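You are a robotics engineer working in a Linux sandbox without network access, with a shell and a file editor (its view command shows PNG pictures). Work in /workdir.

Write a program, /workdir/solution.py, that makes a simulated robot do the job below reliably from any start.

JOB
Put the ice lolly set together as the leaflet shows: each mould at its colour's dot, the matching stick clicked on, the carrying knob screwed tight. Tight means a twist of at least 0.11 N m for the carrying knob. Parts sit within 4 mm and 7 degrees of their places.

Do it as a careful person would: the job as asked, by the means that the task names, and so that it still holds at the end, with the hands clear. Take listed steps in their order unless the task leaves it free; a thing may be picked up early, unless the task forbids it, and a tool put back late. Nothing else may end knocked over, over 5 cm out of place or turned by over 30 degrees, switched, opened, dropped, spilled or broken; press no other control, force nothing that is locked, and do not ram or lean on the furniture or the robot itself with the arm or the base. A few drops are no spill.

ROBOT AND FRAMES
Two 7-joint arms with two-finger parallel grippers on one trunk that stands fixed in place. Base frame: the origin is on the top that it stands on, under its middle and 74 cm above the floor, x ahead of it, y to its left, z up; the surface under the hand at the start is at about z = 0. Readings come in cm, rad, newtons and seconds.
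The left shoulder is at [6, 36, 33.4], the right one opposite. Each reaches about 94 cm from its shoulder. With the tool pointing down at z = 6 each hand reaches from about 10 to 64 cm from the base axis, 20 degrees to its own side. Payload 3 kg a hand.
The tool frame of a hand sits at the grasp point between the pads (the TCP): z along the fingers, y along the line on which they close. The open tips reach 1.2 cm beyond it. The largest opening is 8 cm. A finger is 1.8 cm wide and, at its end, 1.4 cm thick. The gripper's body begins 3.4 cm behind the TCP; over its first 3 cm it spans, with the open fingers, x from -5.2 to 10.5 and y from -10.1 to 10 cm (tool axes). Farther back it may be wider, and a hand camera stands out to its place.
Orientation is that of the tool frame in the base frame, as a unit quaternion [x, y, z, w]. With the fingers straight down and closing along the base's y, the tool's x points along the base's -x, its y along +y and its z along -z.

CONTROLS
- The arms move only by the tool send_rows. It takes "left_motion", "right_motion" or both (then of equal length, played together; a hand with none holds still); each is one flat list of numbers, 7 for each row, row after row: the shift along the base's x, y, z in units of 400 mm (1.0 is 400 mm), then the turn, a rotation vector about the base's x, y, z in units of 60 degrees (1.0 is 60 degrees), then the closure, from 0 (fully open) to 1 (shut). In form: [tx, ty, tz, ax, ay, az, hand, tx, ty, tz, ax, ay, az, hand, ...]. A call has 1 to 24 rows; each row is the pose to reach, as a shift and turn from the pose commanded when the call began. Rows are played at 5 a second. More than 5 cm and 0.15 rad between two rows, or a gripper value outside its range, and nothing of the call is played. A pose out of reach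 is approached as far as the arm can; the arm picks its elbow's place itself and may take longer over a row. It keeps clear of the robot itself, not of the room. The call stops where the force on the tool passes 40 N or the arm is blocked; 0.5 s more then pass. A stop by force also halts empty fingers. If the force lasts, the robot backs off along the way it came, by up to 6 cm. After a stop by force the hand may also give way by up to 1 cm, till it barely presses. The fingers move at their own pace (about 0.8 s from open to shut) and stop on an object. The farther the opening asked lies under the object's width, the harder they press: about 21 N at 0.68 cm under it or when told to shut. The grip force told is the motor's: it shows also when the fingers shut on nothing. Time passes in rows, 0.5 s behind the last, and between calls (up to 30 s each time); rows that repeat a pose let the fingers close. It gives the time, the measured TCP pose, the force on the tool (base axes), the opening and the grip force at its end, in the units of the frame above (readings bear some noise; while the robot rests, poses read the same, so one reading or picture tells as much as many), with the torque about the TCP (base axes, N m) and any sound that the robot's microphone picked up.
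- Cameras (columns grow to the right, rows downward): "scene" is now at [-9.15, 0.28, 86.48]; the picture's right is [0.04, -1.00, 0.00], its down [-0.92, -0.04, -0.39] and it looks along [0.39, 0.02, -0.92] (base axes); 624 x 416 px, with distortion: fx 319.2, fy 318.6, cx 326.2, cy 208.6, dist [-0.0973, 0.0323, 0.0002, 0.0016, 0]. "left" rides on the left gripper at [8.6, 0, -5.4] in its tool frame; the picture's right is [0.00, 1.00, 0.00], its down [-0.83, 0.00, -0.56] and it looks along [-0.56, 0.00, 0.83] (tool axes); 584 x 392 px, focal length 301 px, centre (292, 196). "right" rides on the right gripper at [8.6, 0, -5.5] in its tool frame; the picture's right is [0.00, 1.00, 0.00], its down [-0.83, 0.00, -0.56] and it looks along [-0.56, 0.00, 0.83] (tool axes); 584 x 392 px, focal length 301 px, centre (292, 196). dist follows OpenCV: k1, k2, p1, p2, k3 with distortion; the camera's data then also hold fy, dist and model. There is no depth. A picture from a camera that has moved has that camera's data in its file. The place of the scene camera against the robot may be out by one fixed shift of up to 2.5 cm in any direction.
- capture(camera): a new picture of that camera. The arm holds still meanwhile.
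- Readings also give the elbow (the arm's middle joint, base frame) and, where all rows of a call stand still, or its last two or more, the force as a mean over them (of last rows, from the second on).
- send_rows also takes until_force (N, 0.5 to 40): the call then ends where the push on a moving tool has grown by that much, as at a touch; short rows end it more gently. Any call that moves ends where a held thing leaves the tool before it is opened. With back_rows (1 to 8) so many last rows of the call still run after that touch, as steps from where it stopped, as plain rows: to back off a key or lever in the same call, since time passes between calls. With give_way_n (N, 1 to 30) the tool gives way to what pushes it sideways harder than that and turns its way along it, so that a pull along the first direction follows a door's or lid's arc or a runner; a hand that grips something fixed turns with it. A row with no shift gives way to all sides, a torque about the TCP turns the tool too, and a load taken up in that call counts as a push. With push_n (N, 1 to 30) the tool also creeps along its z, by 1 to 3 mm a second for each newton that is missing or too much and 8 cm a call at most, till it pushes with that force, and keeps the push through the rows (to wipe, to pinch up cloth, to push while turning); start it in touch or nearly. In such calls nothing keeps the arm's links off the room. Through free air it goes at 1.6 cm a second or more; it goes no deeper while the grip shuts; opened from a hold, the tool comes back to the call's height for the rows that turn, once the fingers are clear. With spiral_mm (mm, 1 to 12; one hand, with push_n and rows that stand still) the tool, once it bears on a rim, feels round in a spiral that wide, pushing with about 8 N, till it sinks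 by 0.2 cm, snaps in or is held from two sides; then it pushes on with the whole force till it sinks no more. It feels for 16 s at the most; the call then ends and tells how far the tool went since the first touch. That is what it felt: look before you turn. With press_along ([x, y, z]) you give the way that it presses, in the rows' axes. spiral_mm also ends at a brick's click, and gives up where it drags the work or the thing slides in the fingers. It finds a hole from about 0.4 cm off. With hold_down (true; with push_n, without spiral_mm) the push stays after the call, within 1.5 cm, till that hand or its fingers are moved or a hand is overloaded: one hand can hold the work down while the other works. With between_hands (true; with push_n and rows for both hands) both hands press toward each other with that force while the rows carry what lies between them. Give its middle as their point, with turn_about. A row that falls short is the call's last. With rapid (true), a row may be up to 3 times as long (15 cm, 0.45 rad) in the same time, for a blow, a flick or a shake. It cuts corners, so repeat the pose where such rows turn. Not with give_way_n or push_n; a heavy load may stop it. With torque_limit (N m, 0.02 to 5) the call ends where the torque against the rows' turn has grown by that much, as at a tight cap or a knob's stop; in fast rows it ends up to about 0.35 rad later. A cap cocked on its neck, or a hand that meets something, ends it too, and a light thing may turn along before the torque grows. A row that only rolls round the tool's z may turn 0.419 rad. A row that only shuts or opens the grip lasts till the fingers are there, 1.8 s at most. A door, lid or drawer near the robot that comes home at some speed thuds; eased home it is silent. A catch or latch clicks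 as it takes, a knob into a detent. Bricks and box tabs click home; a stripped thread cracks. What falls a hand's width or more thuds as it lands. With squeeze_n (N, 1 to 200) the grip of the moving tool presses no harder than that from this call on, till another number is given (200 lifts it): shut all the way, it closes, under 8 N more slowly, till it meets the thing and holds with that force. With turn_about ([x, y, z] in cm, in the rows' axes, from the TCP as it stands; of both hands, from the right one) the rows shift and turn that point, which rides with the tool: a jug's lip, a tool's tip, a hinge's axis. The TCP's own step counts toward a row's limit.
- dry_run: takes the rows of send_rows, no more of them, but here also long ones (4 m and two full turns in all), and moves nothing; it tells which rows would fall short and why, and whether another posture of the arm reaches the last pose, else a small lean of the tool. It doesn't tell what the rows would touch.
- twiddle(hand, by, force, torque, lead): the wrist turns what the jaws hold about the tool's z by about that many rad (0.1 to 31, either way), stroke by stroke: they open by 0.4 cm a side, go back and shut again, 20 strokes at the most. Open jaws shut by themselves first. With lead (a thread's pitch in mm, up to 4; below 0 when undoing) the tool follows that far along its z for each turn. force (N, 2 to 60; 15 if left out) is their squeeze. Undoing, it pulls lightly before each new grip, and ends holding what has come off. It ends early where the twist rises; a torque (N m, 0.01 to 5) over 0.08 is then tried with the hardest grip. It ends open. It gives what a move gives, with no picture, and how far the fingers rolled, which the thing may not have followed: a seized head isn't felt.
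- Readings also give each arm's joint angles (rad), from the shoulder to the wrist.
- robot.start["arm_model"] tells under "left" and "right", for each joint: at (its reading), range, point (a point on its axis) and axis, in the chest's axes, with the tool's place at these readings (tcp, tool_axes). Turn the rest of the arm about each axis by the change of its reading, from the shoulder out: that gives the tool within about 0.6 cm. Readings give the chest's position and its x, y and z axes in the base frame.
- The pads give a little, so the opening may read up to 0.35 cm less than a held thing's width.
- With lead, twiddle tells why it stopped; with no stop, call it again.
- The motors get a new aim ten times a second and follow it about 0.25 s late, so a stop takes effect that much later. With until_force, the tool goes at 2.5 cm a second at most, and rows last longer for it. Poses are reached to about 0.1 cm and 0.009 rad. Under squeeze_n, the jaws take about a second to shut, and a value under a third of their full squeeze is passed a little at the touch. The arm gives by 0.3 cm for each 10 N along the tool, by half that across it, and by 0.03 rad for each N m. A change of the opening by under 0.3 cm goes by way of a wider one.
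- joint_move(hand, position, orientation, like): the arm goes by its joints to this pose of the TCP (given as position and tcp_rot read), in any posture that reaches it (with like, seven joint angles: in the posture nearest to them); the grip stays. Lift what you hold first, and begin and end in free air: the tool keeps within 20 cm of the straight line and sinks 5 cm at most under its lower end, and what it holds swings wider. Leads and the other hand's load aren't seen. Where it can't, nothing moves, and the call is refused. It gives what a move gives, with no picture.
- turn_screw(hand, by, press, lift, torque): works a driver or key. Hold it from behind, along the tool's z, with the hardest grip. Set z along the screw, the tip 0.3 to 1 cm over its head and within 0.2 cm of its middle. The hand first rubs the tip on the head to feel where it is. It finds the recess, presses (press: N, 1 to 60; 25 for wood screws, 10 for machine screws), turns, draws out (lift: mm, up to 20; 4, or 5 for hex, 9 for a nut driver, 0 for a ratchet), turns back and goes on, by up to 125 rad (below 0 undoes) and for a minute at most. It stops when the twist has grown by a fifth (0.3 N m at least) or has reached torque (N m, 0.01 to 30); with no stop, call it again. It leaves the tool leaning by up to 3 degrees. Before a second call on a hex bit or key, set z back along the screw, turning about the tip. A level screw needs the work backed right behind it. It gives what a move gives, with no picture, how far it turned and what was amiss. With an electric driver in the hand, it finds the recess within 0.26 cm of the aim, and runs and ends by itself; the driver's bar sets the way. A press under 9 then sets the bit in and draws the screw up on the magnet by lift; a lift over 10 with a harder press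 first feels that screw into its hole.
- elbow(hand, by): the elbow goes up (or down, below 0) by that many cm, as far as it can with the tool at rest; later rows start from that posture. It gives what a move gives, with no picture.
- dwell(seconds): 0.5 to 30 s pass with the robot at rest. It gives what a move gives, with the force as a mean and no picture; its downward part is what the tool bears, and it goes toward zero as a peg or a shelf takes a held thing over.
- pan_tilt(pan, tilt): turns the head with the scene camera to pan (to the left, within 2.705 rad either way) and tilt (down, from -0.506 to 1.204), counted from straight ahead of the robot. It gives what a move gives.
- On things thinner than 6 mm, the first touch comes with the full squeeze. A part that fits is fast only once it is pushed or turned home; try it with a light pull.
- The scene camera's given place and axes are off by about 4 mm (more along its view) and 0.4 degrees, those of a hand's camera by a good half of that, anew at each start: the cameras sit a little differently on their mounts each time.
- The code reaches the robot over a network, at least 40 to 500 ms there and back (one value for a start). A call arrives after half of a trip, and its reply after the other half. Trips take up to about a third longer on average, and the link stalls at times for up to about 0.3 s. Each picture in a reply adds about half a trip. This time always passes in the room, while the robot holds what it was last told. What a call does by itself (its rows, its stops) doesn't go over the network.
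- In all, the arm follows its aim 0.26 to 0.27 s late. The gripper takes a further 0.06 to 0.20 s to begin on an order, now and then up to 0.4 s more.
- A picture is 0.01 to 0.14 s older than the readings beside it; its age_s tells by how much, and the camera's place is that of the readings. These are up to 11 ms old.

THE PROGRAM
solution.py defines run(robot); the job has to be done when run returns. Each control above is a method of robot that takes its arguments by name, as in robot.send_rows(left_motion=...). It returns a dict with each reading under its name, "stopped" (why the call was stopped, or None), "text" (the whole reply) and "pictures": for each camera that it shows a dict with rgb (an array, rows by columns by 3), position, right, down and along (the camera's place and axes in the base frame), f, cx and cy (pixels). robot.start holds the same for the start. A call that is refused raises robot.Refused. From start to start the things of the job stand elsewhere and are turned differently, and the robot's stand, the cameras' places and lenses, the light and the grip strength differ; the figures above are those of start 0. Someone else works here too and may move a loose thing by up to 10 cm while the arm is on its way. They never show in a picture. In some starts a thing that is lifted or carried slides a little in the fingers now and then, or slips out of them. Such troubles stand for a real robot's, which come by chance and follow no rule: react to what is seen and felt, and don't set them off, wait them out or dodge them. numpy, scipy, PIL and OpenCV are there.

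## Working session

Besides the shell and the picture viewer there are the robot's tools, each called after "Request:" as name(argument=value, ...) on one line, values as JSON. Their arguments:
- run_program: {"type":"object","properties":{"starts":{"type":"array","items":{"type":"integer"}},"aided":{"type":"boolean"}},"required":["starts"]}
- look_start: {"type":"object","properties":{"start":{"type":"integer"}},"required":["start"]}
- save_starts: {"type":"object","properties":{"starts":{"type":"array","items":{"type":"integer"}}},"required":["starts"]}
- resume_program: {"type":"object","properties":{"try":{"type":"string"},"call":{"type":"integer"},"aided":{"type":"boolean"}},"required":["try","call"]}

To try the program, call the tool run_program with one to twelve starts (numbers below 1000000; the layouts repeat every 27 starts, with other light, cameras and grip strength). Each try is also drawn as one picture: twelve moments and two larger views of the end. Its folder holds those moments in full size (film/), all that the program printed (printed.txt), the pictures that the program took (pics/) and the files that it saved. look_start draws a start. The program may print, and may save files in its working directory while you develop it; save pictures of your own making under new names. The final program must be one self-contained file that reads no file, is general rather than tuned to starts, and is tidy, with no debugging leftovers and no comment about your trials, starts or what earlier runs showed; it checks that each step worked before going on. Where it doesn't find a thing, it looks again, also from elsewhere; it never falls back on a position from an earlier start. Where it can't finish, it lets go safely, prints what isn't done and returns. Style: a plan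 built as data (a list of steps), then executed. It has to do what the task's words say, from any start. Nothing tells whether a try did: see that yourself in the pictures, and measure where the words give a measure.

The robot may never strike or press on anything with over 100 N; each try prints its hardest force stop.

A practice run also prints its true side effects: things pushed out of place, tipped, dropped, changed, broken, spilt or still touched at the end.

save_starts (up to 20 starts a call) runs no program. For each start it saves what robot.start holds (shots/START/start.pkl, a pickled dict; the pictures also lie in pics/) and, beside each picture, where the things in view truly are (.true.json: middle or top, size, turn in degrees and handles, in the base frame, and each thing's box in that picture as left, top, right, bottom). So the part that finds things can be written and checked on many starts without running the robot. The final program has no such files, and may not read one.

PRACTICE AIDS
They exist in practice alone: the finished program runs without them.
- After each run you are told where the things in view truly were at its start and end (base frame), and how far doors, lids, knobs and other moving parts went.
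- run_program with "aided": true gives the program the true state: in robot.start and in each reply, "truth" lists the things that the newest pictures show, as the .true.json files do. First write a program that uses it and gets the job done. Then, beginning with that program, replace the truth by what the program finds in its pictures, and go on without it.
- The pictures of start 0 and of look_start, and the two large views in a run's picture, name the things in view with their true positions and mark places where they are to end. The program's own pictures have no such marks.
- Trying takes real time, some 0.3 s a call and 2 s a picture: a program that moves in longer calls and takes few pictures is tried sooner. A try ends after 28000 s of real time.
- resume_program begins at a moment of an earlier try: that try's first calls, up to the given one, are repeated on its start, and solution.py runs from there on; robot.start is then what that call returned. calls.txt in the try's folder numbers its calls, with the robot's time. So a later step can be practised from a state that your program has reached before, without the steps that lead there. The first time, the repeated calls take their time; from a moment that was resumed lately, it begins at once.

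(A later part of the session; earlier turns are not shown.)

```bash
cd /workdir && cat src/50_finding.py src/55_scene.py src/60_robot.py
```

```text
# ----------------------------------------------------------------------------
# Finding things in a set of pictures.
# ----------------------------------------------------------------------------

class Volume:
    """A grid of points and what each picture shows at them."""

    def __init__(self, views, low, high, step, solids=None):
        self.views, self.low, self.step = views, np.array(low, float), step
        self.points = np.stack(np.meshgrid(*[np.arange(a, b, step, dtype=np.float32) for a, b in zip(low, high)],
                                           indexing="ij"), -1)
        self.pixels, self.shown = [], []
        for view in views:
            pixels, depth = view.project(self.points)
            shown = view.frames(pixels) & (depth > 3) & (sample(view.unmasked(), pixels) > 0.9)
            if solids:
                shown[shown] = ~solids.hides(view.eye(), self.points[shown])
            self.pixels.append(np.float32(pixels[shown]))
            self.shown.append(shown)
        self.count = np.sum(self.shown, 0)

    def gather(self, image_of, blur, combine=np.add):
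        """The sum, or another combination, of one image for each picture."""
        result = np.zeros(self.count.shape, np.float32)
        for view, pixels, shown in zip(self.views, self.pixels, self.shown):
            image = cv2.GaussianBlur(image_of(view), (0, 0), blur)
            result[shown] = combine(result[shown], sample(image, pixels))
        return result

    def somewhere(self, image_of, blur=1.5):
        """High where at least one picture has it, and a half where none sees the point."""
        return np.where(self.count > 0, self.gather(image_of, blur, np.maximum), 0.5).astype(np.float32)

    def scan(self, values, centres, turns, probes):
        """The mean of values at the probes, for each centre and each turn of the probes about it."""
        strides = np.array([values.shape[1] * values.shape[2], values.shape[2], 1])
        offsets = (np.rint(apply(turns, probes) / self.step) @ strides).astype(np.int32)
        bases = (np.rint((centres - self.low) / self.step) @ strides).astype(np.int32)
        return np.array([values.take(base + offsets, mode="clip").mean(-1) for base in bases])


def lattice(xs, ys, zs):
    return np.array(list(itertools.product(xs, ys, zs)), float)


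def best_of(scores, centres, turns):
    centre, which = np.unravel_index(scores.argmax(), scores.shape)
    return shift(centres[centre]) @ turns[which], scores.max()


def find_rack(views):
    """The rack: a white plate with wood around it and a dot of each colour at its place."""
    top = Volume(views, (-8, -48, RACK_TOP), (70, 48, RACK_TOP + 0.1), 0.3)
    white = top.somewhere(lambda view: view.map("white"), 0.7)
    wood = top.somewhere(lambda view: view.map("wood"), 0.7)
    centres = top.points[40:-40:2, 40:-40:2][white[40:-40:2, 40:-40:2] > 0.4]
    if not len(centres):
        return None
    turns = turn(2, np.radians(np.arange(0, 360, 4)))
    scores = (top.scan(white - wood, centres, turns, lattice((-10.4, -3.6, 3.6, 10.4), (-5.9, 0, 5.9), [0]))
              + top.scan(wood, centres, turns, lattice((-12.4, 12.4), (-5, 0, 5), [0])))
    dots = 0
    for colour in COLOURS:
        share = top.gather(lambda view: view.map(colour), 0.7) / (top.count + 1)
        dots = dots + top.scan(np.minimum(share, 0.5) / 3, centres, turns, RACK_DOTS[colour][None] * [1, 1, 0])
    centre, which = np.unravel_index((scores + 3 * dots).argmax(), scores.shape)
    return shift(centres[centre] * [1, 1, 0]) @ turns[which] if dots[centre, which] > 0.4 else None


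def dot_edges(views, rack, solids, reach):
    edges = [Edges(view, DOTS[colour], colour, rack, solids, reach) for view in views for colour in COLOURS]
    return [found for found in edges if len(found.points) > 8 and found.weights.mean() > 0.5]


def calibrate(views, lenses, rack, solids):
    """Fits the rack's pose and the cameras' seats on their mounts to the dots; gives that pose."""
    spread = np.concatenate([ON_TABLE] + [MOUNT_SPREAD] * len(lenses))
    for reach in (0.8, 0.4, 0.2, 0.15):
        edges, seats = dot_edges(views, rack, solids, reach), [lens.offset for lens in lenses]

        def misses(step):
            for lens, seat, part in zip(lenses, seats, step[6:].reshape(-1, 6)):
                lens.offset = nudged(seat, part)
            moved = nudged(rack, step[:6])
            return np.concatenate([found.misses(moved) for found in edges])

        prior = np.concatenate([np.zeros(6)] + [difference(seat, np.eye(4)) for seat in seats])
        step = settle(lambda steps: np.array([misses(step) for step in steps]),
                      np.concatenate([found.weights for found in edges]), spread, prior, max(0.6, 4 * reach))
        misses(step)
        rack = nudged(rack, step[:6])
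    return rack


def find_table(views):
    """Where the wood ends at the back, at the right and at the left."""
    top = Volume(views, (0, -90, 0), (95, 90, 0.1), 0.25)
    wood = top.gather(lambda view: view.map("wood"), 0.7, np.maximum)[..., 0]
    seen = top.count[..., 0] > 0

    def end(axis, sign, beyond):
        share = (wood.sum(1 - axis) / (seen.sum(1 - axis) + 20))[::sign]
        places = np.moveaxis(top.points[..., 0, axis], axis, 0)[::sign, 0]
        drop = np.convolve(share, np.repeat([-1, 1], 6), "same")
        return places[np.argmax(drop * (sign * places > beyond))]

    return end(0, 1, 55), end(1, -1, 48), end(1, 1, 45)


def find_stand(volume, taken, low, high):
    """The drying stand: a grey plate with wood to be seen around it, its middle between low and high."""
    grey = 1 - volume.somewhere(lambda view: view.map("wood"))
    grey *= volume.somewhere(lambda view: np.maximum(view.map("white"), view.map("any")))
    centres = volume.points[:, :, round(STAND_TOP / volume.step)]
    centres = centres[grey[:, :, round(STAND_TOP / volume.step)] > 0.6]
    centres = centres[(taken.distances(centres).min(-1) > 6) & ((centres[:, :2] > low) & (centres[:, :2] < high)).all(1)]
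    if not len(centres):
        return None
    turns = turn(2, np.radians(np.arange(0, 180, 4)))
    inside = lattice(np.linspace(-11.3, 11.3, 7), np.linspace(-7.3, 7.3, 5), [0])
    around = np.concatenate([lattice(np.linspace(-11, 11, 6), (-10.3, 10.3), [0]),
                             lattice((-14.3, 14.3), np.linspace(-7, 7, 4), [0])])
    scores = volume.scan(grey, centres, turns, inside) - 0.6 * volume.scan(grey, centres, turns, around)
    T, score = best_of(scores, centres * [1, 1, 0], turns)
    return fit(volume.views, [(STAND, "white")], T, taken, ON_TABLE, (1.5, 1.0, 0.5, 0.3))[0] if score > 0.55 else None


def find_leaflet(volume, rack):
    """The leaflet: a large sloping face behind the rack, through which no wood is seen."""
    solid = 1 - volume.somewhere(lambda view: view.map("wood"))
    other = volume.somewhere(lambda view: 1 - view.map("paper"))
    centres = lattice(np.arange(round(rack[0, 3]) + 16, 75), np.arange(-30, 31), [0])
    turns = turn(2, np.radians(np.arange(-114, -65, 3)))
    slope = LEAFLET_TOP - LEAFLET_FOOT
    face = np.array([LEAFLET_FOOT + up * slope + [x, 0, 0]
                     for up in (0.04, 0.12, 0.3, 0.6) for x in np.linspace(-19.8, 19.8, 9)])
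    before = lattice(np.linspace(-19, 19, 9), [LEAFLET_FOOT[1] - 1.5], [0])
    ends, beside = (np.array([LEAFLET_FOOT + up * slope + [x, 0, 0] for up in (0.03, 0.1, 0.2, 0.3) for x in (-out, out)])
                    for out in (19.8, 22.4))
    scores = sum(weight * volume.scan(values, centres, turns, points) for weight, values, points in (
        (1, solid, face), (-0.6, other, face), (0.5, other, before), (1, solid, ends), (-0.5, solid, beside)))
    T, _ = best_of(scores, centres, turns)
    return fit(volume.views, [(LEAFLET, "paper")], T, Boxes(), ON_TABLE, (1.5, 1.0, 0.6))[0]


def find_heaps(volume, left_edge):
    """Boxes for the large patches of colour on the table, such as clothes."""
    heaps = Boxes()
    layer = round(2 / volume.step)
    for colour in COLOURS:
        share = volume.gather(lambda view: view.map(colour), 1.5)[:, :, layer] / np.maximum(volume.count[:, :, layer], 1)
        patches = ndimage.binary_opening((share > 0.55) & (volume.points[:, :, layer, 1] < left_edge - 1), np.ones((5, 5)))
        labels, count = ndimage.label(patches)
        for label in range(1, count + 1):
            xy = volume.points[:, :, layer, :2][labels == label]
            if len(xy) * volume.step ** 2 > 80:
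                variances, axes = np.linalg.eigh(np.cov(xy.T))
                a, b = 2 * np.sqrt(variances)
                spans = [(-u * a, u * a, -v * b, v * b, 0, top)
                         for u, v, top in ((0.85, 0.35, 4), (0.35, 0.85, 4), (0.62, 0.62, 8.5))]
                heaps += Boxes.spanning(*spans).at(flat_pose(*xy.mean(0), np.arctan2(axes[1, 0], axes[0, 0])))
    return heaps


def spread_out(points, count):
    chosen = [points[0]]
    distance = np.full(len(points), np.inf)
    for _ in range(count - 1):
        distance = np.minimum(distance, length(points - chosen[-1]))
        chosen.append(points[distance.argmax()])
    return np.array(chosen)


@functools.cache
def probes(shape):
    """Points within a shape, and points a little outside it."""
    points = lattice(*[np.arange(-reach, reach + 0.01, 0.15) for reach in (3.9, 3.0, 6.3)])
    distance = shape.boxes.distances(points).min(-1)
    return spread_out(points[distance < -0.12], 36), spread_out(points[np.abs(distance - 0.9) < 0.1], 44)


def presence(volume, colour, solids):
    """The share of the pictures that show a colour at each point.

    Those that cannot tell count less: another part is in front or, for white, no wood is behind.
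    """
    if colour == "white":
        unclear = {view: view.covered(solids) for view in volume.views}
    else:
        unclear = {view: np.maximum(view.map("any") - view.map(colour), 0) for view in volume.views}
    hits = volume.gather(lambda view: view.specks(colour) * (1 - unclear[view]), 0.7)
    return (hits + 0.1) / (volume.count - 0.7 * volume.gather(unclear.get, 0.7) + 0.4)


def sightings(volume, agreement, most=3):
    """The places where the pictures agree best."""
    strength = ndimage.gaussian_filter(agreement ** 3 * (volume.count > 1), 1.2 / volume.step, mode="constant")
    places, least = [], max(0.006, 0.1 * strength.max())
    while len(places) < most and strength.max() > least:
        places.append(volume.points.reshape(-1, 3)[strength.argmax()])
        strength[length((volume.points - places[-1]) * [1, 1, 0.5]) < 5.5] = 0
    return places


def lowest(shape, T):
    return apply(T, shape.points)[..., 2].min(-1)


def unlike(shape, A, B):
    """How far the points of a shape lie apart in two poses, whichever way round it is."""
    points = shape.boxes.corners().reshape(-1, 3) * ([0, 0, 1] if shape.is_round else 1)
    return np.minimum(*[length(apply(A, points * [s, s, 1]) - apply(B, points)).max(-1) for s in (1, -1)])


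def guesses(volume, values, shape, centres, turns, most):
    """The most promising poses of a shape, all different."""
    inside, outside = probes(shape)
    scores = volume.scan(values, centres, turns, inside) - 0.7 * volume.scan(values, centres, turns, outside)
    scores[centres[:, 2:] + lowest(shape, turns) < -0.6] = -1
    centre, which = np.unravel_index(np.argsort(-scores, None)[:400], scores.shape)
    poses, chosen = shift(centres[centre]) @ turns[which], []
    while len(poses) and len(chosen) < most:
        chosen.append(poses[0])
        poses = poses[unlike(shape, poses, poses[0]) > 2.2]
    return chosen


def stood_up(shape, T):
    """The nearest pose in which a shape stands upright, on the table or in a holder."""
    height = min(shape.heights, key=lambda height: abs(height - T[2, 3]))
    return flat_pose(T[0, 3], T[1, 3], np.arctan2(T[1, 0], T[0, 0]), height)


def stands(shape, T):
    distance, angle = apart(T, stood_up(shape, T))
    return distance < 0.25 and angle < 0.02


def fit_part(views, part, T, solids, reaches=(0.8, 0.5, 0.3, 0.2, 0.15)):
    """A part's pose near T, and how well it matches.  A pose within another thing matches less."""
    solids, found = solids.near(T[:3, 3], 40), []
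    if T[2, 2] > 0.9995:
        found.append(fit(views, part.outlines()[-1:], T, solids, UPRIGHT, reaches) + (0.0,))
        T, reaches = found[0][0], reaches[1:]
    found.append(fit(views, part.outlines(), T, solids, ANY_POSE, reaches) + (0.03 * len(found),))
    T, edges, _ = max(found, key=lambda one: match(one[1]) - one[2])
    points = apply(T, probes(part.shape)[0])
    if T[2, 2] > 0.97:
        points = points[points[:, 2] > T[2, 3] + 1.2]
    within = (solids.distances(points).min(-1, initial=9) < -0.15).mean()
    return T, match(edges) - within - 0.3 * max(0, -0.3 - lowest(part.shape, T))


def find_part(views, part, place, solids, upright):
    """The best pose of a part near a place, upright or lying anyhow; its match; the views used."""
    steps, count = np.arange(-3, 3.1), 1 if part.shape.is_round else 6
    if upright:
        turns, most = turn(2, np.arange(2 * count) * np.pi / (2 * count)), 1
        offsets = lattice(steps * 0.7, steps * 0.7, part.shape.heights)
    else:
        turns = frame_along(sphere_points(130), EX)[:, None] @ turn(2, np.arange(count) * np.pi / count)
        turns, most = turns.reshape(-1, 4, 4), 8
        offsets = lattice(steps, steps, np.arange(1.3, 6.5) + max(0, place[2] - 7))
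    views = sorted((view for view in views if view.frames(view.project(place)[0], -10)),
                   key=lambda view: length(view.eye() - place))[:6]
    volume = Volume(views, (*place[:2] - 9, -1), (*place[:2] + 9, 17), 0.45, solids.near(place, 12))
    values = presence(volume, part.colour, solids) ** 1.5
    poses = guesses(volume, values, part.shape, place * [1, 1, 0] + offsets, turns, most)
    if len(poses) > 3:
        rough = [fit_part(views, part, T, solids, (1.2, 0.8, 0.5)) for T in poses]
        poses = [T for T, _ in sorted(rough, key=lambda one: -one[1])[:3]]
    return max((fit_part(views, part, T, solids) + (views,) for T in poses), key=lambda one: one[1])
# ----------------------------------------------------------------------------
# What is known of the room.
# ----------------------------------------------------------------------------

HEAD = Boxes.spanning((-5.3, 5.3, -5.3, 5.3, 0, 8), (-11, 7.5, -3, 3, 7, 12), (-12, 2.2, -2.5, 2.5, 10, 95))
UNSEEN = Boxes.spanning((16, 100, -100, 100, 0, 27))
GOOD_MATCH, POOR_MATCH = 0.6, 0.3


class Scene:
    def __init__(self, start):
        self.rack, self.stand, self.leaflet = Thing("rack", RACK), Thing("stand", STAND), Thing("leaflet", LEAFLET)
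        parts = [Part(f"{colour} {kind}", shape, colour, shift(RACK_SLOTS[colour] + height * EZ))
                 for kind, shape, height in (("mould", MOULD, 4.5), ("stick", STICK, 7.6)) for colour in COLOURS]
        self.parts = {part.name: part for part in parts + [Part("knob", KNOB, "white", shift(0, 0, 10.15))]}
        self.head = HEAD.at(turn(2, start["head pan, tilt"][0]))
        arms = [Arm(start["arm_model"][name], start["chest position"]) for name in HANDS]
        self.feet = joined(arm.foot + column(5.8, -33, 0).at(shift(arm.shoulder)) for arm in arms)
        self.back, self.right, self.left = 66.0, -52.0, 50.0
        self.heaps, self.unseen, self.outdated = Boxes(), UNSEEN, True

    def furniture(self):
        """The table, the walls with the window's sill and handle, and the large things on it."""
        back, right = self.back + 0.8, self.right - 1.5
        room = Boxes.spanning((-100, 100, -100, 100, -10, 0), (back, 110, -100, 100, 0, 200),
                              (-100, 100, -110, right, 0, 200), (back - 6.5, back, -100, 100, 17, 25),
                              (back - 7, back, -100, 100, 52, 72))
        return room + self.head + joined(thing.solids() for thing in (self.rack, self.stand, self.leaflet))

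    def solids(self, without=()):
        loose = [part.solids() for part in self.parts.values() if part not in without]
        return self.furniture() + self.unseen + joined(loose + [self.heaps] * (self.heaps not in without))

    def in_rack(self, without=()):
        return joined(part.solids() for part in self.parts.values() if part.is_set and part not in without)

    def move_rack(self, T):
        for part in self.parts.values():
            if part.is_set:
                part.pose = T @ inverse(self.rack.pose) @ part.pose
        self.rack.pose = T

    def find_furniture(self, views):
        self.back, self.right, self.left = find_table(views)
        volume = Volume(views, (-5, -80, 0), (85, 80, 20), 1.0)
        self.leaflet.pose = find_leaflet(volume, self.rack.pose)
        self.stand.pose = find_stand(volume, self.rack.solids() + self.leaflet.solids() + self.feet,
                                     (8, self.right + 6), (self.back - 6, self.left - 6))
        self.heaps, self.unseen = find_heaps(volume, self.left), Boxes()

    def find_parts(self, views, wanted):
        """Looks for upright parts first, since they hide and explain much of the rest."""
        fixed = self.furniture() + self.heaps + self.feet
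        volume = Volume(views, (-8, self.right, 0.5), (self.back, self.left + 12, 13), 1.0, fixed[1:])
        free = fixed.distances(volume.points).min(-1) > 0.3
        agreement = {colour: presence(volume, colour, fixed) * free for colour in {part.colour for part in wanted}}
        for upright in (True, False):
            for part in wanted:
                twins = joined(other.solids() for other in self.parts.values()
                               if other is not part and other.colour == part.colour and other.match > GOOD_MATCH)
                apart_from_twins = twins.distances(volume.points).min(-1, initial=9) > 1.5
                for place in sightings(volume, agreement[part.colour] * apart_from_twins):
                    if part.match < GOOD_MATCH + 0.08:
                        self.find_near(views, part, place, upright)

    def find_near(self, views, part, place, upright):
        doubtful = [other for other in self.parts.values() if other is part or other.match < GOOD_MATCH]
        found = find_part(views, part, place, self.solids(doubtful), upright)
        if found[1] > max(part.match, POOR_MATCH):
            part.pose, part.match, part.views = found
# ----------------------------------------------------------------------------
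# Driving the robot.
# ----------------------------------------------------------------------------

RESTING = np.array([0.0, -0.6, 0.0, 1.9, 0.0, 1.6, 0.0])


class Trouble(Exception):
    """Something went other than planned."""


class NoWay(Trouble):
    """An arm cannot get to where it should; nothing else has happened."""


class Hand:
    """One arm with its gripper and camera, as last read.

    aim is the pose last commanded; held is the pose of the load in the tool's frame, and
    release the opening that lets go of it.
    """

    def __init__(self, name, start):
        self.name, self.lens = name, Lens()
        self.arm = Arm(start["arm_model"][name], np.array(start["chest position"]))
        self.read(start)
        self.aim, self.closure = self.tool, 0.0
        self.load, self.held, self.release = None, np.eye(4), WIDEST
        self.barred = []

    def read(self, reply):
        self.q = np.array(reply[self.name + "_joint angles"])
        self.tool = pose(Rotation.from_quat(reply[self.name + "_tcp_rot"]).as_matrix(),
                         reply[self.name + "_position"])
        self.opening = reply[self.name + "_opening"]
        self.torque = np.array(reply[self.name + "_wrist_torque"])

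    def lag(self, goal):
        """The shift that is missing from the tool to a pose."""
        return (goal - self.tool)[:3, 3]

    def carried(self, without=None):
        """The gripper and its load, in the tool's frame."""
        boxes = gripper(self.opening)
        return boxes if self.load in (None, without) else boxes + self.load.shape.boxes.at(self.held)

    def outline(self, without=None):
        """The arm and all it carries as boxes, for telling what they hide."""
        frames = self.arm.frames(self.q)
        links = Boxes(frames[BALL_LINK] @ shift(self.arm.ball_places), np.outer(BALL_RADIUS, [0.9] * 3))
        return links + self.arm.foot + self.carried(without).at(self.tool)

    def unbarred(self, q):
        """Which postures are unlike those that the arm would not go to."""
        return np.abs(q[:, None] - np.reshape(self.barred, (-1, 7))).max(-1).min(-1, initial=9) > 0.2


class Robot:
    """Moves the two hands clear of each other and of what the scene holds."""

    def __init__(self, link, scene):
        self.link, self.scene = link, scene
        self.hands = [Hand(name, link.start) for name in HANDS]
        self.dice, self.sounds = np.random.default_rng(0), []

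    def other(self, hand):
        return self.hands[hand is self.hands[0]]

    def holder(self, part):
        return next((hand for hand in self.hands if hand.load is part), None)

    def call(self, control, **arguments):
        reply = getattr(self.link, control)(**arguments)
        for hand in self.hands:
            hand.read(reply)
        if reply.get("heard"):
            self.sounds.append(str(reply["heard"]))
        return reply

    def picture(self, hand, of_load=None):
        picture = self.link.capture(camera=hand.name)["pictures"][hand.name]
        return View(picture, hand.tool, hand.lens, joined(either.outline(of_load) for either in self.hands))

    def space(self, hand, carried, other_at=RESTING, without=()):
        """The hand's space with the other arm in some posture, or with only that arm's root."""
        other = self.other(hand)
        solids = self.scene.solids(without) + other.arm.foot
        frames = other.arm.frames(RESTING if other_at is None else other_at)
        if other_at is None:
            return Space(hand.arm, carried, solids, other.arm.balls(frames)[ROOT_BALLS])
        return Space(hand.arm, carried, solids + other.carried().at(frames[6]), other.arm.balls(frames))

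    def travel(self, hand, goal, tool=None):
        """Goes through free air to a posture; tool is the exact pose wanted there.

        Where the robot will not take a leg, other and roomier ways are tried.
        """
        barred = []
        for margin in TRAVEL_MARGIN * np.array([1, 2.5, 4, 2.5, 1.5, 1]):
            space = self.space(hand, hand.carried(), self.other(hand).q)
            way = space.route(hand.q, goal, self.dice, margin, barred)
            if way is None and not barred:
                break
            for q in [q for a, b in zip([hand.q] + way, way) for q in space.legs(a, b)] if way else []:
                if not self.swing(hand, q, tool if q is way[-1] and tool is not None else hand.arm.tool(q)):
                    barred.append((hand.q + q) / 2)
                    break
                if q is way[-1]:
                    return
        hand.barred.append(goal)
        raise NoWay(f"no way for the {hand.name} arm")

    def swing(self, hand, q, tool):
        """Goes straight to a posture; tells whether the robot took it."""
        try:
            reply = self.call("joint_move", hand=hand.name, position=tool[:3, 3].tolist(), like=q.tolist(),
                              orientation=Rotation.from_matrix(tool[:3, :3]).as_quat().tolist())
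        except self.link.Refused:
            return False
        hand.aim = hand.tool if reply["stopped"] else tool
        if reply["stopped"]:
            self.scene.outdated = True
            raise Trouble(f"the {hand.name} arm was stopped on its way")
        return np.abs(hand.q - q).max() < 0.4

    def rest(self, hand):
        if np.abs(hand.q - RESTING).max() > 0.15:
            self.travel(hand, RESTING)

    def go(self, hand, goal, tool=None):
        """Travels with the other arm out of the way."""
        self.rest(self.other(hand))
        self.travel(hand, goal, tool)

    def rows(self, hand, poses, **options):
        """Plays poses as rows; tells whether they ran to their end."""
        steps = difference(hand.aim, np.array(poses))
        rows = np.column_stack([steps / np.repeat([40.0, np.pi / 3], 3), np.full(len(steps), hand.closure)])
        reply = self.call("send_rows", **{hand.name + "_motion": rows.ravel().tolist()}, **options)
        fell_short = any("out of reach" in key for key in reply) and length(hand.lag(poses[-1])) > 0.3
        if fell_short or "push_n" in options or "measured" in (reply["stopped"] or ""):
            hand.aim = hand.tool
        elif reply["stopped"]:
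            share = -hand.lag(hand.aim) @ steps[-1, :3] / (steps[-1, :3] @ steps[-1, :3] + 1e-9)
            hand.aim = nudged(hand.aim, share * steps[-1])
        else:
            hand.aim = poses[-1]
        return not (reply["stopped"] or fell_short)

    def glide(self, hand, goal, step=1.5, **options):
        """Moves the tool in a straight line and lets it come to rest; tells whether it got there."""
        move = difference(hand.aim, goal)
        count = int(max(length(move[:3]) / step, length(move[3:]) / 0.08)) + 1
        poses = list(nudged(hand.aim, np.linspace(0, 1, count + 1)[1:, None] * move)) + [goal]
        return all(self.rows(hand, poses[first:first + 24], **options) for first in range(0, len(poses), 24))

    def jaws(self, hand, opening, **options):
        hand.closure = float(np.clip(1 - opening / WIDEST, 0, 1))
        self.rows(hand, [hand.aim], **options)
```

```bash
cd /workdir && cat src/65_planning.py src/70_looking.py
```

```text
# ----------------------------------------------------------------------------
# Choosing grips.  Costs are in no unit: 0 is as easy as can be, 2 is about
# the bother of passing a part to the other hand.
# ----------------------------------------------------------------------------

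HOVER, RISE, PASSING_COST = 5.0, 8.0, 2.0
MEETING_PLACES = np.array([(34, -12, 26), (34, 12, 26), (38, 0, 36)], float)

# Where a shape may be held: the point, the axis along which the fingers close, the width
# there, the cost, and by how many degrees the pads may be askew and still get a hold.
GRIP_SITES = {
    MOULD: [((0, 0, 3.6), EY, 2.5, 0.0, 30), ((0, 0, 3.6), EX, 4.5, 0.6, 15),
            ((0, 0, -1.6), EY, 2.15, 0.2, 30), ((0, 0, -1.6), EX, 4.15, 0.3, 15)],
    STICK: [((0, 0, 3.3), EY, 1.2, 0.0, 45), ((0, 0, 3.1), EX, 2.2, 0.7, 30),
            ((0, 0, -2.0), EY, 0.3, 0.1, 45), ((0, 0, -3.4), EY, 0.3, 0.2, 45),
            ((0, 0, -2.0), EX, 1.2, 0.3, 30), ((0, 0, -3.4), EX, 1.2, 0.4, 30),
            ((0, 0, 1.1), EY, 3.2, 1.5, 15), ((0, 0, 1.1), EX, 5.4, 1.5, 15),
            ((-2.25, 0, 0.8), EZ, 1.0, 1.0, 30), ((2.25, 0, 0.8), EZ, 1.0, 1.0, 30),
            ((0, -1.35, 1.1), EZ, 0.4, 0.5, 45), ((0, 1.35, 1.1), EZ, 0.4, 0.5, 45)],
    KNOB: [((0, 0, 4.4), EY, 3.1, 0.0, 15), ((0, 0, 0.3), EY, 1.2, 0.2, 45), ((0, 0, -2.3), EY, 1.2, 0.3, 45)]}

# tool is in the part's frame; short is how far the TCP stays back from the point that is held.
GRIP = np.dtype([("tool", float, (4, 4)), ("width", float), ("opening", float), ("short", float),
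                 ("cost", float), ("play", float), ("number", int)])


def swept(tool, opening):
    """The gripper on its way in to a pose."""
    return [gripper(opening).at(backed(tool, by)) for by in (0, HOVER / 2, HOVER)]


def least_gap(solids, sweep):
    return np.min([solids.gap(boxes, 1.5) for boxes in sweep], 0)


def tightness(gap, least=0.1):
    return np.where(gap < least, np.inf, 2.5 * np.maximum(0.8 - gap, 0))


@functools.cache
def grips_of(shape):
    """All the grips with the pads flat on a shape."""
    grips = []
    for point, axis, width, cost, play in GRIP_SITES[shape]:
        ahead = EX if axis is EZ else -EZ
        site = pose(np.stack([np.cross(axis, ahead), axis, ahead], -1), point)
        for pitch, flip, short in itertools.product(np.radians(np.arange(0, 360, 15)), (0, np.pi), (0, 0.5, 0.9)):
            tool = backed(site @ turn(1, pitch) @ turn(2, flip), short)
            if least_gap(shape.boxes, swept(tool, width + 1.4) + [gripper(width + 0.3).at(tool)]) > 0.05:
                for spin in np.radians(np.arange(0, 180, 30) if shape.is_round else [0]):
                    grips.append((turn(2, spin) @ tool, width, width + 1.4, short, cost + 1.6 * short,
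                                  np.radians(play + 1), len(grips)))
    return np.array(grips, GRIP).view(np.recarray)


@functools.cache
def askew_grips(shape):
    """The grips, and the same turned a little off.  Closing the pads squares the part up again."""
    spins = np.concatenate([[0 * EX]] + [ring(np.radians(15 * k), 0, 4 + 4 * k)[:, [0, 2, 1]] for k in (1, 2, 3)])
    number, which = np.nonzero(length(spins) < grips_of(shape).play[:, None])
    grips, angle = grips_of(shape)[number], length(spins[which])
    contact = shift(np.outer(grips.short, EZ))
    grips.tool = grips.tool @ contact @ pose(rotation_of(spins[which])) @ inverse(contact)
    grips.opening = np.minimum(grips.opening + 2.2 * angle, WIDEST - 0.1)
    grips.cost += 2.2 * angle / np.sqrt(grips.play)
    return grips


@functools.cache
def room_for(shape, number):
    """Which grips leave room for the other hand to take the grip of that number."""
    grips = grips_of(shape)
    return least_gap(joined(swept(grips.tool[number], grips.opening[number])), swept(grips.tool, grips.opening)) > 0.8


class Planner:
    def __init__(self, robot):
        self.robot, self.scene = robot, robot.scene

    def reach(self, hand, paths, without=(), other_at=RESTING):
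        q, cost = self.robot.space(hand, GRIPPER_BODY, other_at, without).reach(paths)
        return q, np.where(hand.unbarred(q), cost, np.inf)

    def settings(self, hand, part, grips, openings):
        """For each grip: the cost of setting the part in, the posture above its seat, and that seat."""
        count = 6 if part.shape.is_round else 2
        seats = part.seat @ turn(2, np.arange(count) * 2 * np.pi / count)
        tools = (self.scene.rack.pose @ seats @ grips[:, None]).reshape(-1, 4, 4)
        lean = np.arccos(np.clip(-tools[:, 2, 2], -1, 1))
        cost = np.where(lean < (0.3 if part.shape.is_round else 1.1), lean + lean ** 2, np.inf)
        near = self.scene.solids([part]).near(tools[0, :3, 3], 35)
        some = np.flatnonzero(cost < np.inf)
        opening = np.repeat(openings, count)[some]
        sweep = swept(tools[some], opening) + [gripper(opening).at(raised(tools[some], by)) for by in (2, RISE / 2)]
        cost[some] += tightness(least_gap(near, sweep), 0.25)
        some, q = np.flatnonzero(cost < np.inf), np.zeros((len(tools), 7))
        q[some], effort = self.reach(hand, np.stack([backed(tools[some], HOVER), tools[some],
                                                     raised(tools[some], RISE)], 1), [part])
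        cost[some] += effort
        best = cost.reshape(-1, count).argmin(1)
        rows = np.arange(len(grips)) * count + best
        return cost[rows], q[rows], seats[best]

    def onward(self, part):
        """For each hand: what it would cost to get the part to its seat from each of its grips."""
        grips = grips_of(part.shape)
        deep = grips[(grips.short < 0.6) & (grips.cost < 1.0)]
        setting = {hand: self.settings(hand, part, deep.tool, deep.opening)[0] for hand in self.robot.hands}
        costs = {}
        for hand, own in setting.items():
            others = setting[self.robot.other(hand)] + deep.cost
            cost = np.full(len(grips), (own + deep.cost).min() + 2.5 * PASSING_COST)
            cost[deep.number] = np.minimum(cost[deep.number], own)
            for k in np.argsort(others)[:10]:
                cost = np.minimum(cost, np.where(room_for(part.shape, deep.number[k]), others[k] + PASSING_COST, np.inf))
            costs[hand] = cost
        return costs

    def surroundings(self, part):
        """What the fingers must not touch near a part, and what they may brush."""
        lying = [other for other in self.scene.parts.values() if other.pose is not None and other.pose[2, 2] < 0.85]
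        soft = joined(other.solids() for other in lying if other is not part) + self.scene.heaps
        hard = self.scene.solids(lying + [part, self.scene.heaps]) + self.scene.feet
        floor = lowest(part.shape, part.pose)
        if 0.7 < floor < BLOCK_TOP + 0.5 and part.pose[2, 2] < 0.85:
            hard += Boxes.spanning((-9, 9, -9, 9, 0, floor)).at(shift(part.pose[:3, 3] * [1, 1, 0]))
        return hard.near(part.pose[:3, 3], 35), soft

    def way_out(self, part, hard):
        """The shifts that free a part: out of its holder, or from under what overhangs it."""
        if part.pose[2, 2] > 0.85:
            return np.outer((0.25, RISE / 2, RISE), part.pose[:3, 2])
        asides = np.concatenate([[0 * EX]] + [ring(by, 0.25) for by in (2, 4, 7)])
        ways = np.stack([asides, asides + 2.5 * EZ, asides + 5.5 * EZ], 1)
        on_the_way = np.concatenate([ways[:, :1] / 2 + 0.3 * EZ, ways + 0.3 * EZ, ways + 1.5 * EZ], 1)
        gaps = hard.gap(part.shape.boxes.at(shift(on_the_way) @ part.pose)).min(1)
        return ways[(np.minimum(gaps, -0.3) - 0.05 * length(asides)).argmax()]

    def pick(self, part):
        """The best hand and grip for a part, the posture to hover in, and the way out."""
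        hard, soft = self.surroundings(part)
        way_out, onward = self.way_out(part, hard), self.onward(part)
        grips = askew_grips(part.shape)
        tools = part.pose @ grips.tool
        cost = grips.cost + 0.4 * (1 + tools[:, 2, 2])
        for failed in part.failed_grips:
            distance, angle = apart(tools, failed)
            cost += 1.5 * np.exp(-(distance / 2) ** 2 - (angle / 0.5) ** 2)
        hope = cost + np.minimum(*onward.values())[grips.number]
        hope[(tools[:, 2, 2] > 0.1) | (gripper(0).at(tools).T[..., 2, 3].min(-1) < 0.5)] = np.inf
        order, best = np.argsort(hope), (np.inf,)
        for some in np.split(order, np.arange(150, len(order), 150)):
            if hope[some[0]] >= best[0] - 0.1:
                break
            cost[some] += self.crowding(part, grips[some], hard, soft, way_out)
            for hand in self.robot.hands:
                total = cost[some] + onward[hand][grips.number[some]]
                few = np.argsort(total)[:min(50, np.sum(total < best[0]))]
                paths = [shift(by) @ tools[some[few]] for by in way_out[::-1]] + [backed(tools[some[few]], HOVER)]
                q, effort = self.reach(hand, np.stack(paths, 1), [part])
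                if len(few) and (total[few] + effort).min() < best[0]:
                    k = (total[few] + effort).argmin()
                    best = total[few[k]] + effort[k], hand, grips[some[few[k]]], q[k], way_out
        if best[0] == np.inf:
            raise Trouble("no grip that an arm can reach")
        return best[1:]

    @staticmethod
    def crowding(part, grips, hard, soft, way_out):
        """The cost of too little room for each grip, and of a poor view from where it hovers."""
        tools = part.pose @ grips.tool
        cost = tightness(hard.gap(gripper(grips.opening).at(tools), 1.5))
        some = cost < np.inf
        if some.any():
            sweep = swept(tools[some], grips.opening[some])
            carried = [gripper(grips.width[some]).at(shift(by) @ tools[some]) for by in way_out]
            points = apply(part.pose, probes(part.shape)[0])
            eyes = (backed(tools[some], HOVER) @ CAMERA_MOUNT)[:, :3, 3]
            cost[some] = (tightness(least_gap(hard, sweep + carried)) + tightness(least_gap(soft, sweep), -0.8)
                          + np.where(least_gap(part.solids(), sweep) < 0.05, np.inf, 0)
                          + [1.5 * (hard + soft).hides(eye, points).mean() for eye in eyes])
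        return cost

    def passing(self, giver, opening):
        """The other hand's best grip on the giver's load, and both postures and tool poses to meet in."""
        taker, part = self.robot.other(giver), giver.load
        grips = grips_of(part.shape)
        gap = least_gap(joined(swept(inverse(giver.held), opening)), swept(grips.tool, grips.opening))
        cost = grips.cost + self.onward(part)[taker] + np.where(gap < 0.4, np.inf, 0.6 * np.maximum(2 - gap, 0))
        for k in np.argsort(cost)[:min(6, np.sum(cost < np.inf))]:
            meeting = self.meeting(giver, taker, grips[k])
            if meeting:
                return (grips[k],) + meeting
        raise Trouble("the hands cannot meet")

    def meeting(self, giver, taker, grip):
        turns = frame_along(sphere_points(60), EX)[:, None] @ turn(2, np.arange(10) * np.pi / 5)
        places = (shift(MEETING_PLACES)[:, None, None] @ turns).reshape(-1, 4, 4)
        giving, taking = places @ inverse(giver.held), places @ grip.tool
        ease = sum(tools[:, :3, 2] @ [0.1, -0.6 * np.sign(hand.arm.shoulder[1]), -0.8]
                   for hand, tools in ((giver, giving), (taker, taking)))
        some = np.argsort(-ease)[:120]
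        giving, taking = giving[some], taking[some]
        q_giver, giver_cost = self.reach(giver, np.stack([backed(giving, HOVER), giving], 1), other_at=None)
        q_taker, taker_cost = self.reach(taker, np.stack([taking, backed(taking, HOVER)], 1), other_at=None)
        cost = giver_cost + taker_cost + 0.02 * giving[:, 2, 3]
        for k in np.argsort(cost)[:30]:
            if cost[k] == np.inf:
                break
            close = taker.arm.follow(q_taker[k], taking[k])[0]
            space = Space(taker.arm, GRIPPER_BODY, GRIPPER_BODY.at(giving[k]), giver.arm.balls(giver.arm.frames(q_giver[k])))
            if (space.clearance(np.array([q_taker[k], close])).min() > 0.3
                    and self.robot.space(giver, giver.carried()).clearance(q_giver[k, None]) > TRAVEL_MARGIN):
                return q_giver[k], giving[k], q_taker[k], backed(taking[k], HOVER)
        return None
# ----------------------------------------------------------------------------
# Looking with the hand cameras.
# ----------------------------------------------------------------------------

# From where to where the left hand looks over its half of the table; the right does the same.
OVERVIEW = [((50, 38, 44), (48, 42, 0)), ((34, 42, 42), (24, 42, 0)),
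            ((26, 14, 42), (24, 26, 0)), ((46, 6, 42), (38, 6, 0))]
FROM_ELSEWHERE = [((30, 4, 40), (10, 10, 0)), ((26, 26, 40), (46, 30, 0)), ((54, 26, 44), (64, 32, 0)),
                  ((52, 44, 40), (34, 30, 0)), ((28, 46, 42), (8, 54, 0))]
CLOSE = 22.0
SLID = np.array([0.4, 0.08, 0.3, 0.012, 0.012, 0.012])
PIVOTED = np.array([0.8, 0.12, 0.8, 0.02, 0.25, 0.02])
NEAR_BY = np.array([0.4, 0.4, 0.3, 0.06, 0.06, 0.08])
STANDING = np.array([0.4, 0.4, 0.03, 0.003, 0.003, 0.08])
IN_RACK = np.array([0.3, 0.3, 1e-3, 1e-4, 1e-4, 0.03])


def clarity(edges):
    """Like match, but for however little of the outline is in view; None if that is too little."""
    contrast = np.concatenate([np.zeros(0)] + [found.contrast for found in edges])
    return contrast.mean() if len(contrast) > 20 else None


class Eyes:
    def __init__(self, robot):
        self.robot, self.scene = robot, robot.scene

    def look(self, hands, eyes, target, eye_costs):
        """A picture of the target from one of the eyes, or None if no hand gets there."""
        cameras = frame_along(target - eyes, EY)[:, None] @ turn(2, np.arange(12) * np.pi / 6)
        cameras[..., :3, 3] = eyes[:, None]
        tools = cameras.reshape(-1, 4, 4) @ inverse(CAMERA_MOUNT)
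        options = []
        for hand in hands:
            space = self.robot.space(hand, hand.carried())
            fitting = np.flatnonzero(space.solids.gap(space.carried.at(tools)) > TRAVEL_MARGIN)
            q, index = hand.arm.postures(tools[fitting], margin=0.15)
            cost = hand.arm.awkwardness(q) + 0.2 * length(q - hand.q) + eye_costs[fitting[index] // 12]
            q, cost = q[hand.unbarred(q)], cost[hand.unbarred(q)]
            best = space.cheapest(q, cost)
            if best is not None:
                options.append((cost[best], hand, q[best]))
        for _, hand, q in sorted(options, key=lambda option: option[0]):
            with contextlib.suppress(NoWay):
                self.robot.go(hand, q)
                return self.robot.picture(hand)
        return None

    def look_from(self, hand, eye, target):
        asides = np.concatenate([[0 * EX, 4 * EZ], ring(4, 0, 4), ring(6, 7, 4)])
        view = self.look([hand], eye + asides, np.array(target, float), 0.08 * length(asides))
        return [view] if view else []

    def look_closely(self, part):
        """A picture of a part from near by, from a side that it has not been seen from yet."""
        points, middle = apply(part.pose, probes(part.shape)[0]), part.pose[:3, 3]
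        directions, solids = sphere_points(130)[:39], self.scene.solids([part]) + self.scene.feet
        costs = 1 - directions[:, 2] + [4 * solids.hides(middle + CLOSE * way, points).mean() for way in directions]
        for view in self.close_views(part):
            costs += 2 * ramp(directions @ unit(view.eye() - middle), 0.65, 1)
        return self.look(self.robot.hands, middle + CLOSE * directions, middle, costs)

    @staticmethod
    def close_views(part):
        return [view for view in part.views if length(view.eye() - part.pose[:3, 3]) < CLOSE + 4]

    def sweep(self, outlooks):
        views = []
        for hand in self.robot.hands:
            side = np.array([1, np.sign(hand.arm.shoulder[1]), 1])
            own = [view for eye, target in outlooks for view in self.look_from(hand, side * eye, side * target)]
            if own:
                hand.lens.balance(own)
            views += own
        return views

    def view_rack(self):
        """Pictures of the rack from both of its long sides, with both hands."""
        views = []
        for hand, ahead in zip(self.robot.hands, (1, -1)):
            middle = apply(self.scene.rack.pose, [RACK_TOP * EZ])[0]
            for eye in apply(self.scene.rack.pose, [(5 * ahead, 12, 30), (-5 * ahead, -12, 30)]):
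                views += self.look_from(hand, eye, middle)
        return views

    def survey(self, outlooks):
        """Finds everything anew, and learns how the cameras sit on their mounts."""
        scene, lenses = self.scene, [hand.lens for hand in self.robot.hands]
        for hand in self.robot.hands:
            self.robot.rest(hand)
        scene.unseen, scene.outdated = UNSEEN, True
        views = self.sweep(outlooks)
        rack = find_rack(views)
        if rack is None:
            views += self.sweep(FROM_ELSEWHERE)
            rack = find_rack(views)
        if rack is None:
            raise Trouble("the rack is not to be seen")
        wanted = [part for part in scene.parts.values() if not part.is_set and not self.robot.holder(part)]
        for part in wanted:
            part.forget()
        scene.move_rack(rack)
        scene.move_rack(calibrate(views, lenses, scene.rack.pose, scene.in_rack()))
        scene.find_furniture(views)
        scene.find_parts(views, wanted)
        scene.move_rack(calibrate(views + self.view_rack(), lenses, scene.rack.pose, scene.in_rack()))
        scene.outdated = False

    def lose_track(self, thing):
        self.scene.outdated = True
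        return Trouble(f"the {thing.name} is not where it was")

    def locate(self, part):
        """Makes sure of a part's pose; one that lies about is looked at from near by."""
        if part.pose is None:
            self.survey(OVERVIEW + FROM_ELSEWHERE)
        if part.pose is None:
            raise Trouble(f"the {part.name} is not to be seen")
        for _ in range(4):
            if part.match > GOOD_MATCH and (part.pose[2, 2] > 0.99 or len(self.close_views(part)) > 1):
                return
            view = self.look_closely(part)
            if view is None:
                return
            part.views = part.views + [view]
            part.pose, part.match = fit_part(part.views, part, part.pose, self.scene.solids([part]))
            if part.match < GOOD_MATCH:
                self.scene.find_near(part.views, part, part.pose[:3, 3], upright=False)
            if self.refit(part, view, NEAR_BY / 4)[1] < 0.3:
                raise self.lose_track(part)

    def refit(self, part, view, spread=NEAR_BY):
        """A part's pose in one new picture, and how clearly it is there."""
        solids = self.scene.solids([part])
        if stands(part.shape, part.pose):
            T, edges = fit([view], part.top(), stood_up(part.shape, part.pose), solids, np.minimum(spread, STANDING))
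        else:
            T, edges = fit([view], part.outlines(), part.pose, solids, spread)
        return T, clarity(edges) or 0.0

    def confirm(self, hand, part):
        """Updates the pose of the part that the hand hovers over."""
        T, seen = self.refit(part, self.robot.picture(hand))
        if seen < 0.45 or unlike(part.shape, T, part.pose) > 2:
            raise self.lose_track(part)
        part.pose = T

    def inspect(self, hand, views, may_pivot=True):
        """Measures how the load lies in the fingers; the first view is the hand's own.

        Gives how clearly it is there, or None if too little of it would be in view.
        """
        tool, solids = views[0].given @ inverse(CAMERA_MOUNT), self.scene.furniture()

        def attempt(guess, spread, doubt):
            T, edges = fit(views, hand.load.outlines(), tool @ guess @ hand.held, solids, spread, frame=tool)
            return match(edges) - doubt, inverse(tool) @ T, clarity(edges)

        best = attempt(np.eye(4), SLID, 0)
        guesses = [(0, 0, 0)] + list(itertools.product((0, -0.3, 0.3, -0.6, 0.6), (-0.5, 0.5), (0, 1)))
        for pitch, x, z in guesses if may_pivot and best[2] is not None else []:
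            found = attempt(turn(1, pitch) @ shift(x, 0, z), PIVOTED, 0.04 + 0.1 * abs(pitch))
            best = max(best, found, key=lambda one: one[0])
            if (best[2] or 0) > 0.75:
                break
        if (best[2] or 0) > (0.45 if may_pivot else 0.65):
            hand.held = best[1]
        return best[2]

    def find_seat(self, hand, view, seat):
        """Where the load has to go, from a picture taken above its seat."""
        scene, part = self.scene, hand.load
        hiding = scene.in_rack() + part.shape.boxes.at(hand.tool @ hand.held)
        rack, edges = fit([view], [(DOTS[colour], colour) for colour in COLOURS], scene.rack.pose, hiding,
                          IN_RACK, (0.8, 0.4, 0.2, 0.15))
        seen = clarity(edges)
        if seen and seen > 0.4:
            scene.move_rack(rack)
        target = scene.rack.pose @ seat
        if part.shape is STICK:
            mould = scene.parts[f"{part.colour} mould"]
            hiding = scene.in_rack([mould]) + part.shape.boxes.at(hand.tool @ hand.held)
            mould.pose, edges = fit([view], [(MOUTH, part.colour)], scene.rack.pose @ mould.seat, hiding,
                                    IN_RACK * [1, 1, 1, 1, 1, 2], (0.6, 0.4, 0.2, 0.15))
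            target, seen = mould.pose @ inverse(mould.seat) @ seat, clarity(edges)
        if not seen or seen < 0.4:
            raise self.lose_track(scene.rack)
        return target

    def sits_right(self, part, views):
        """Whether pictures show the part in its seat."""
        T, edges = fit(views, part.top(), part.pose, self.scene.in_rack([part]), STANDING)
        return (clarity(edges) or 0) > 0.35 and unlike(part.shape, T, self.scene.rack.pose @ part.seat) < 1.0
```

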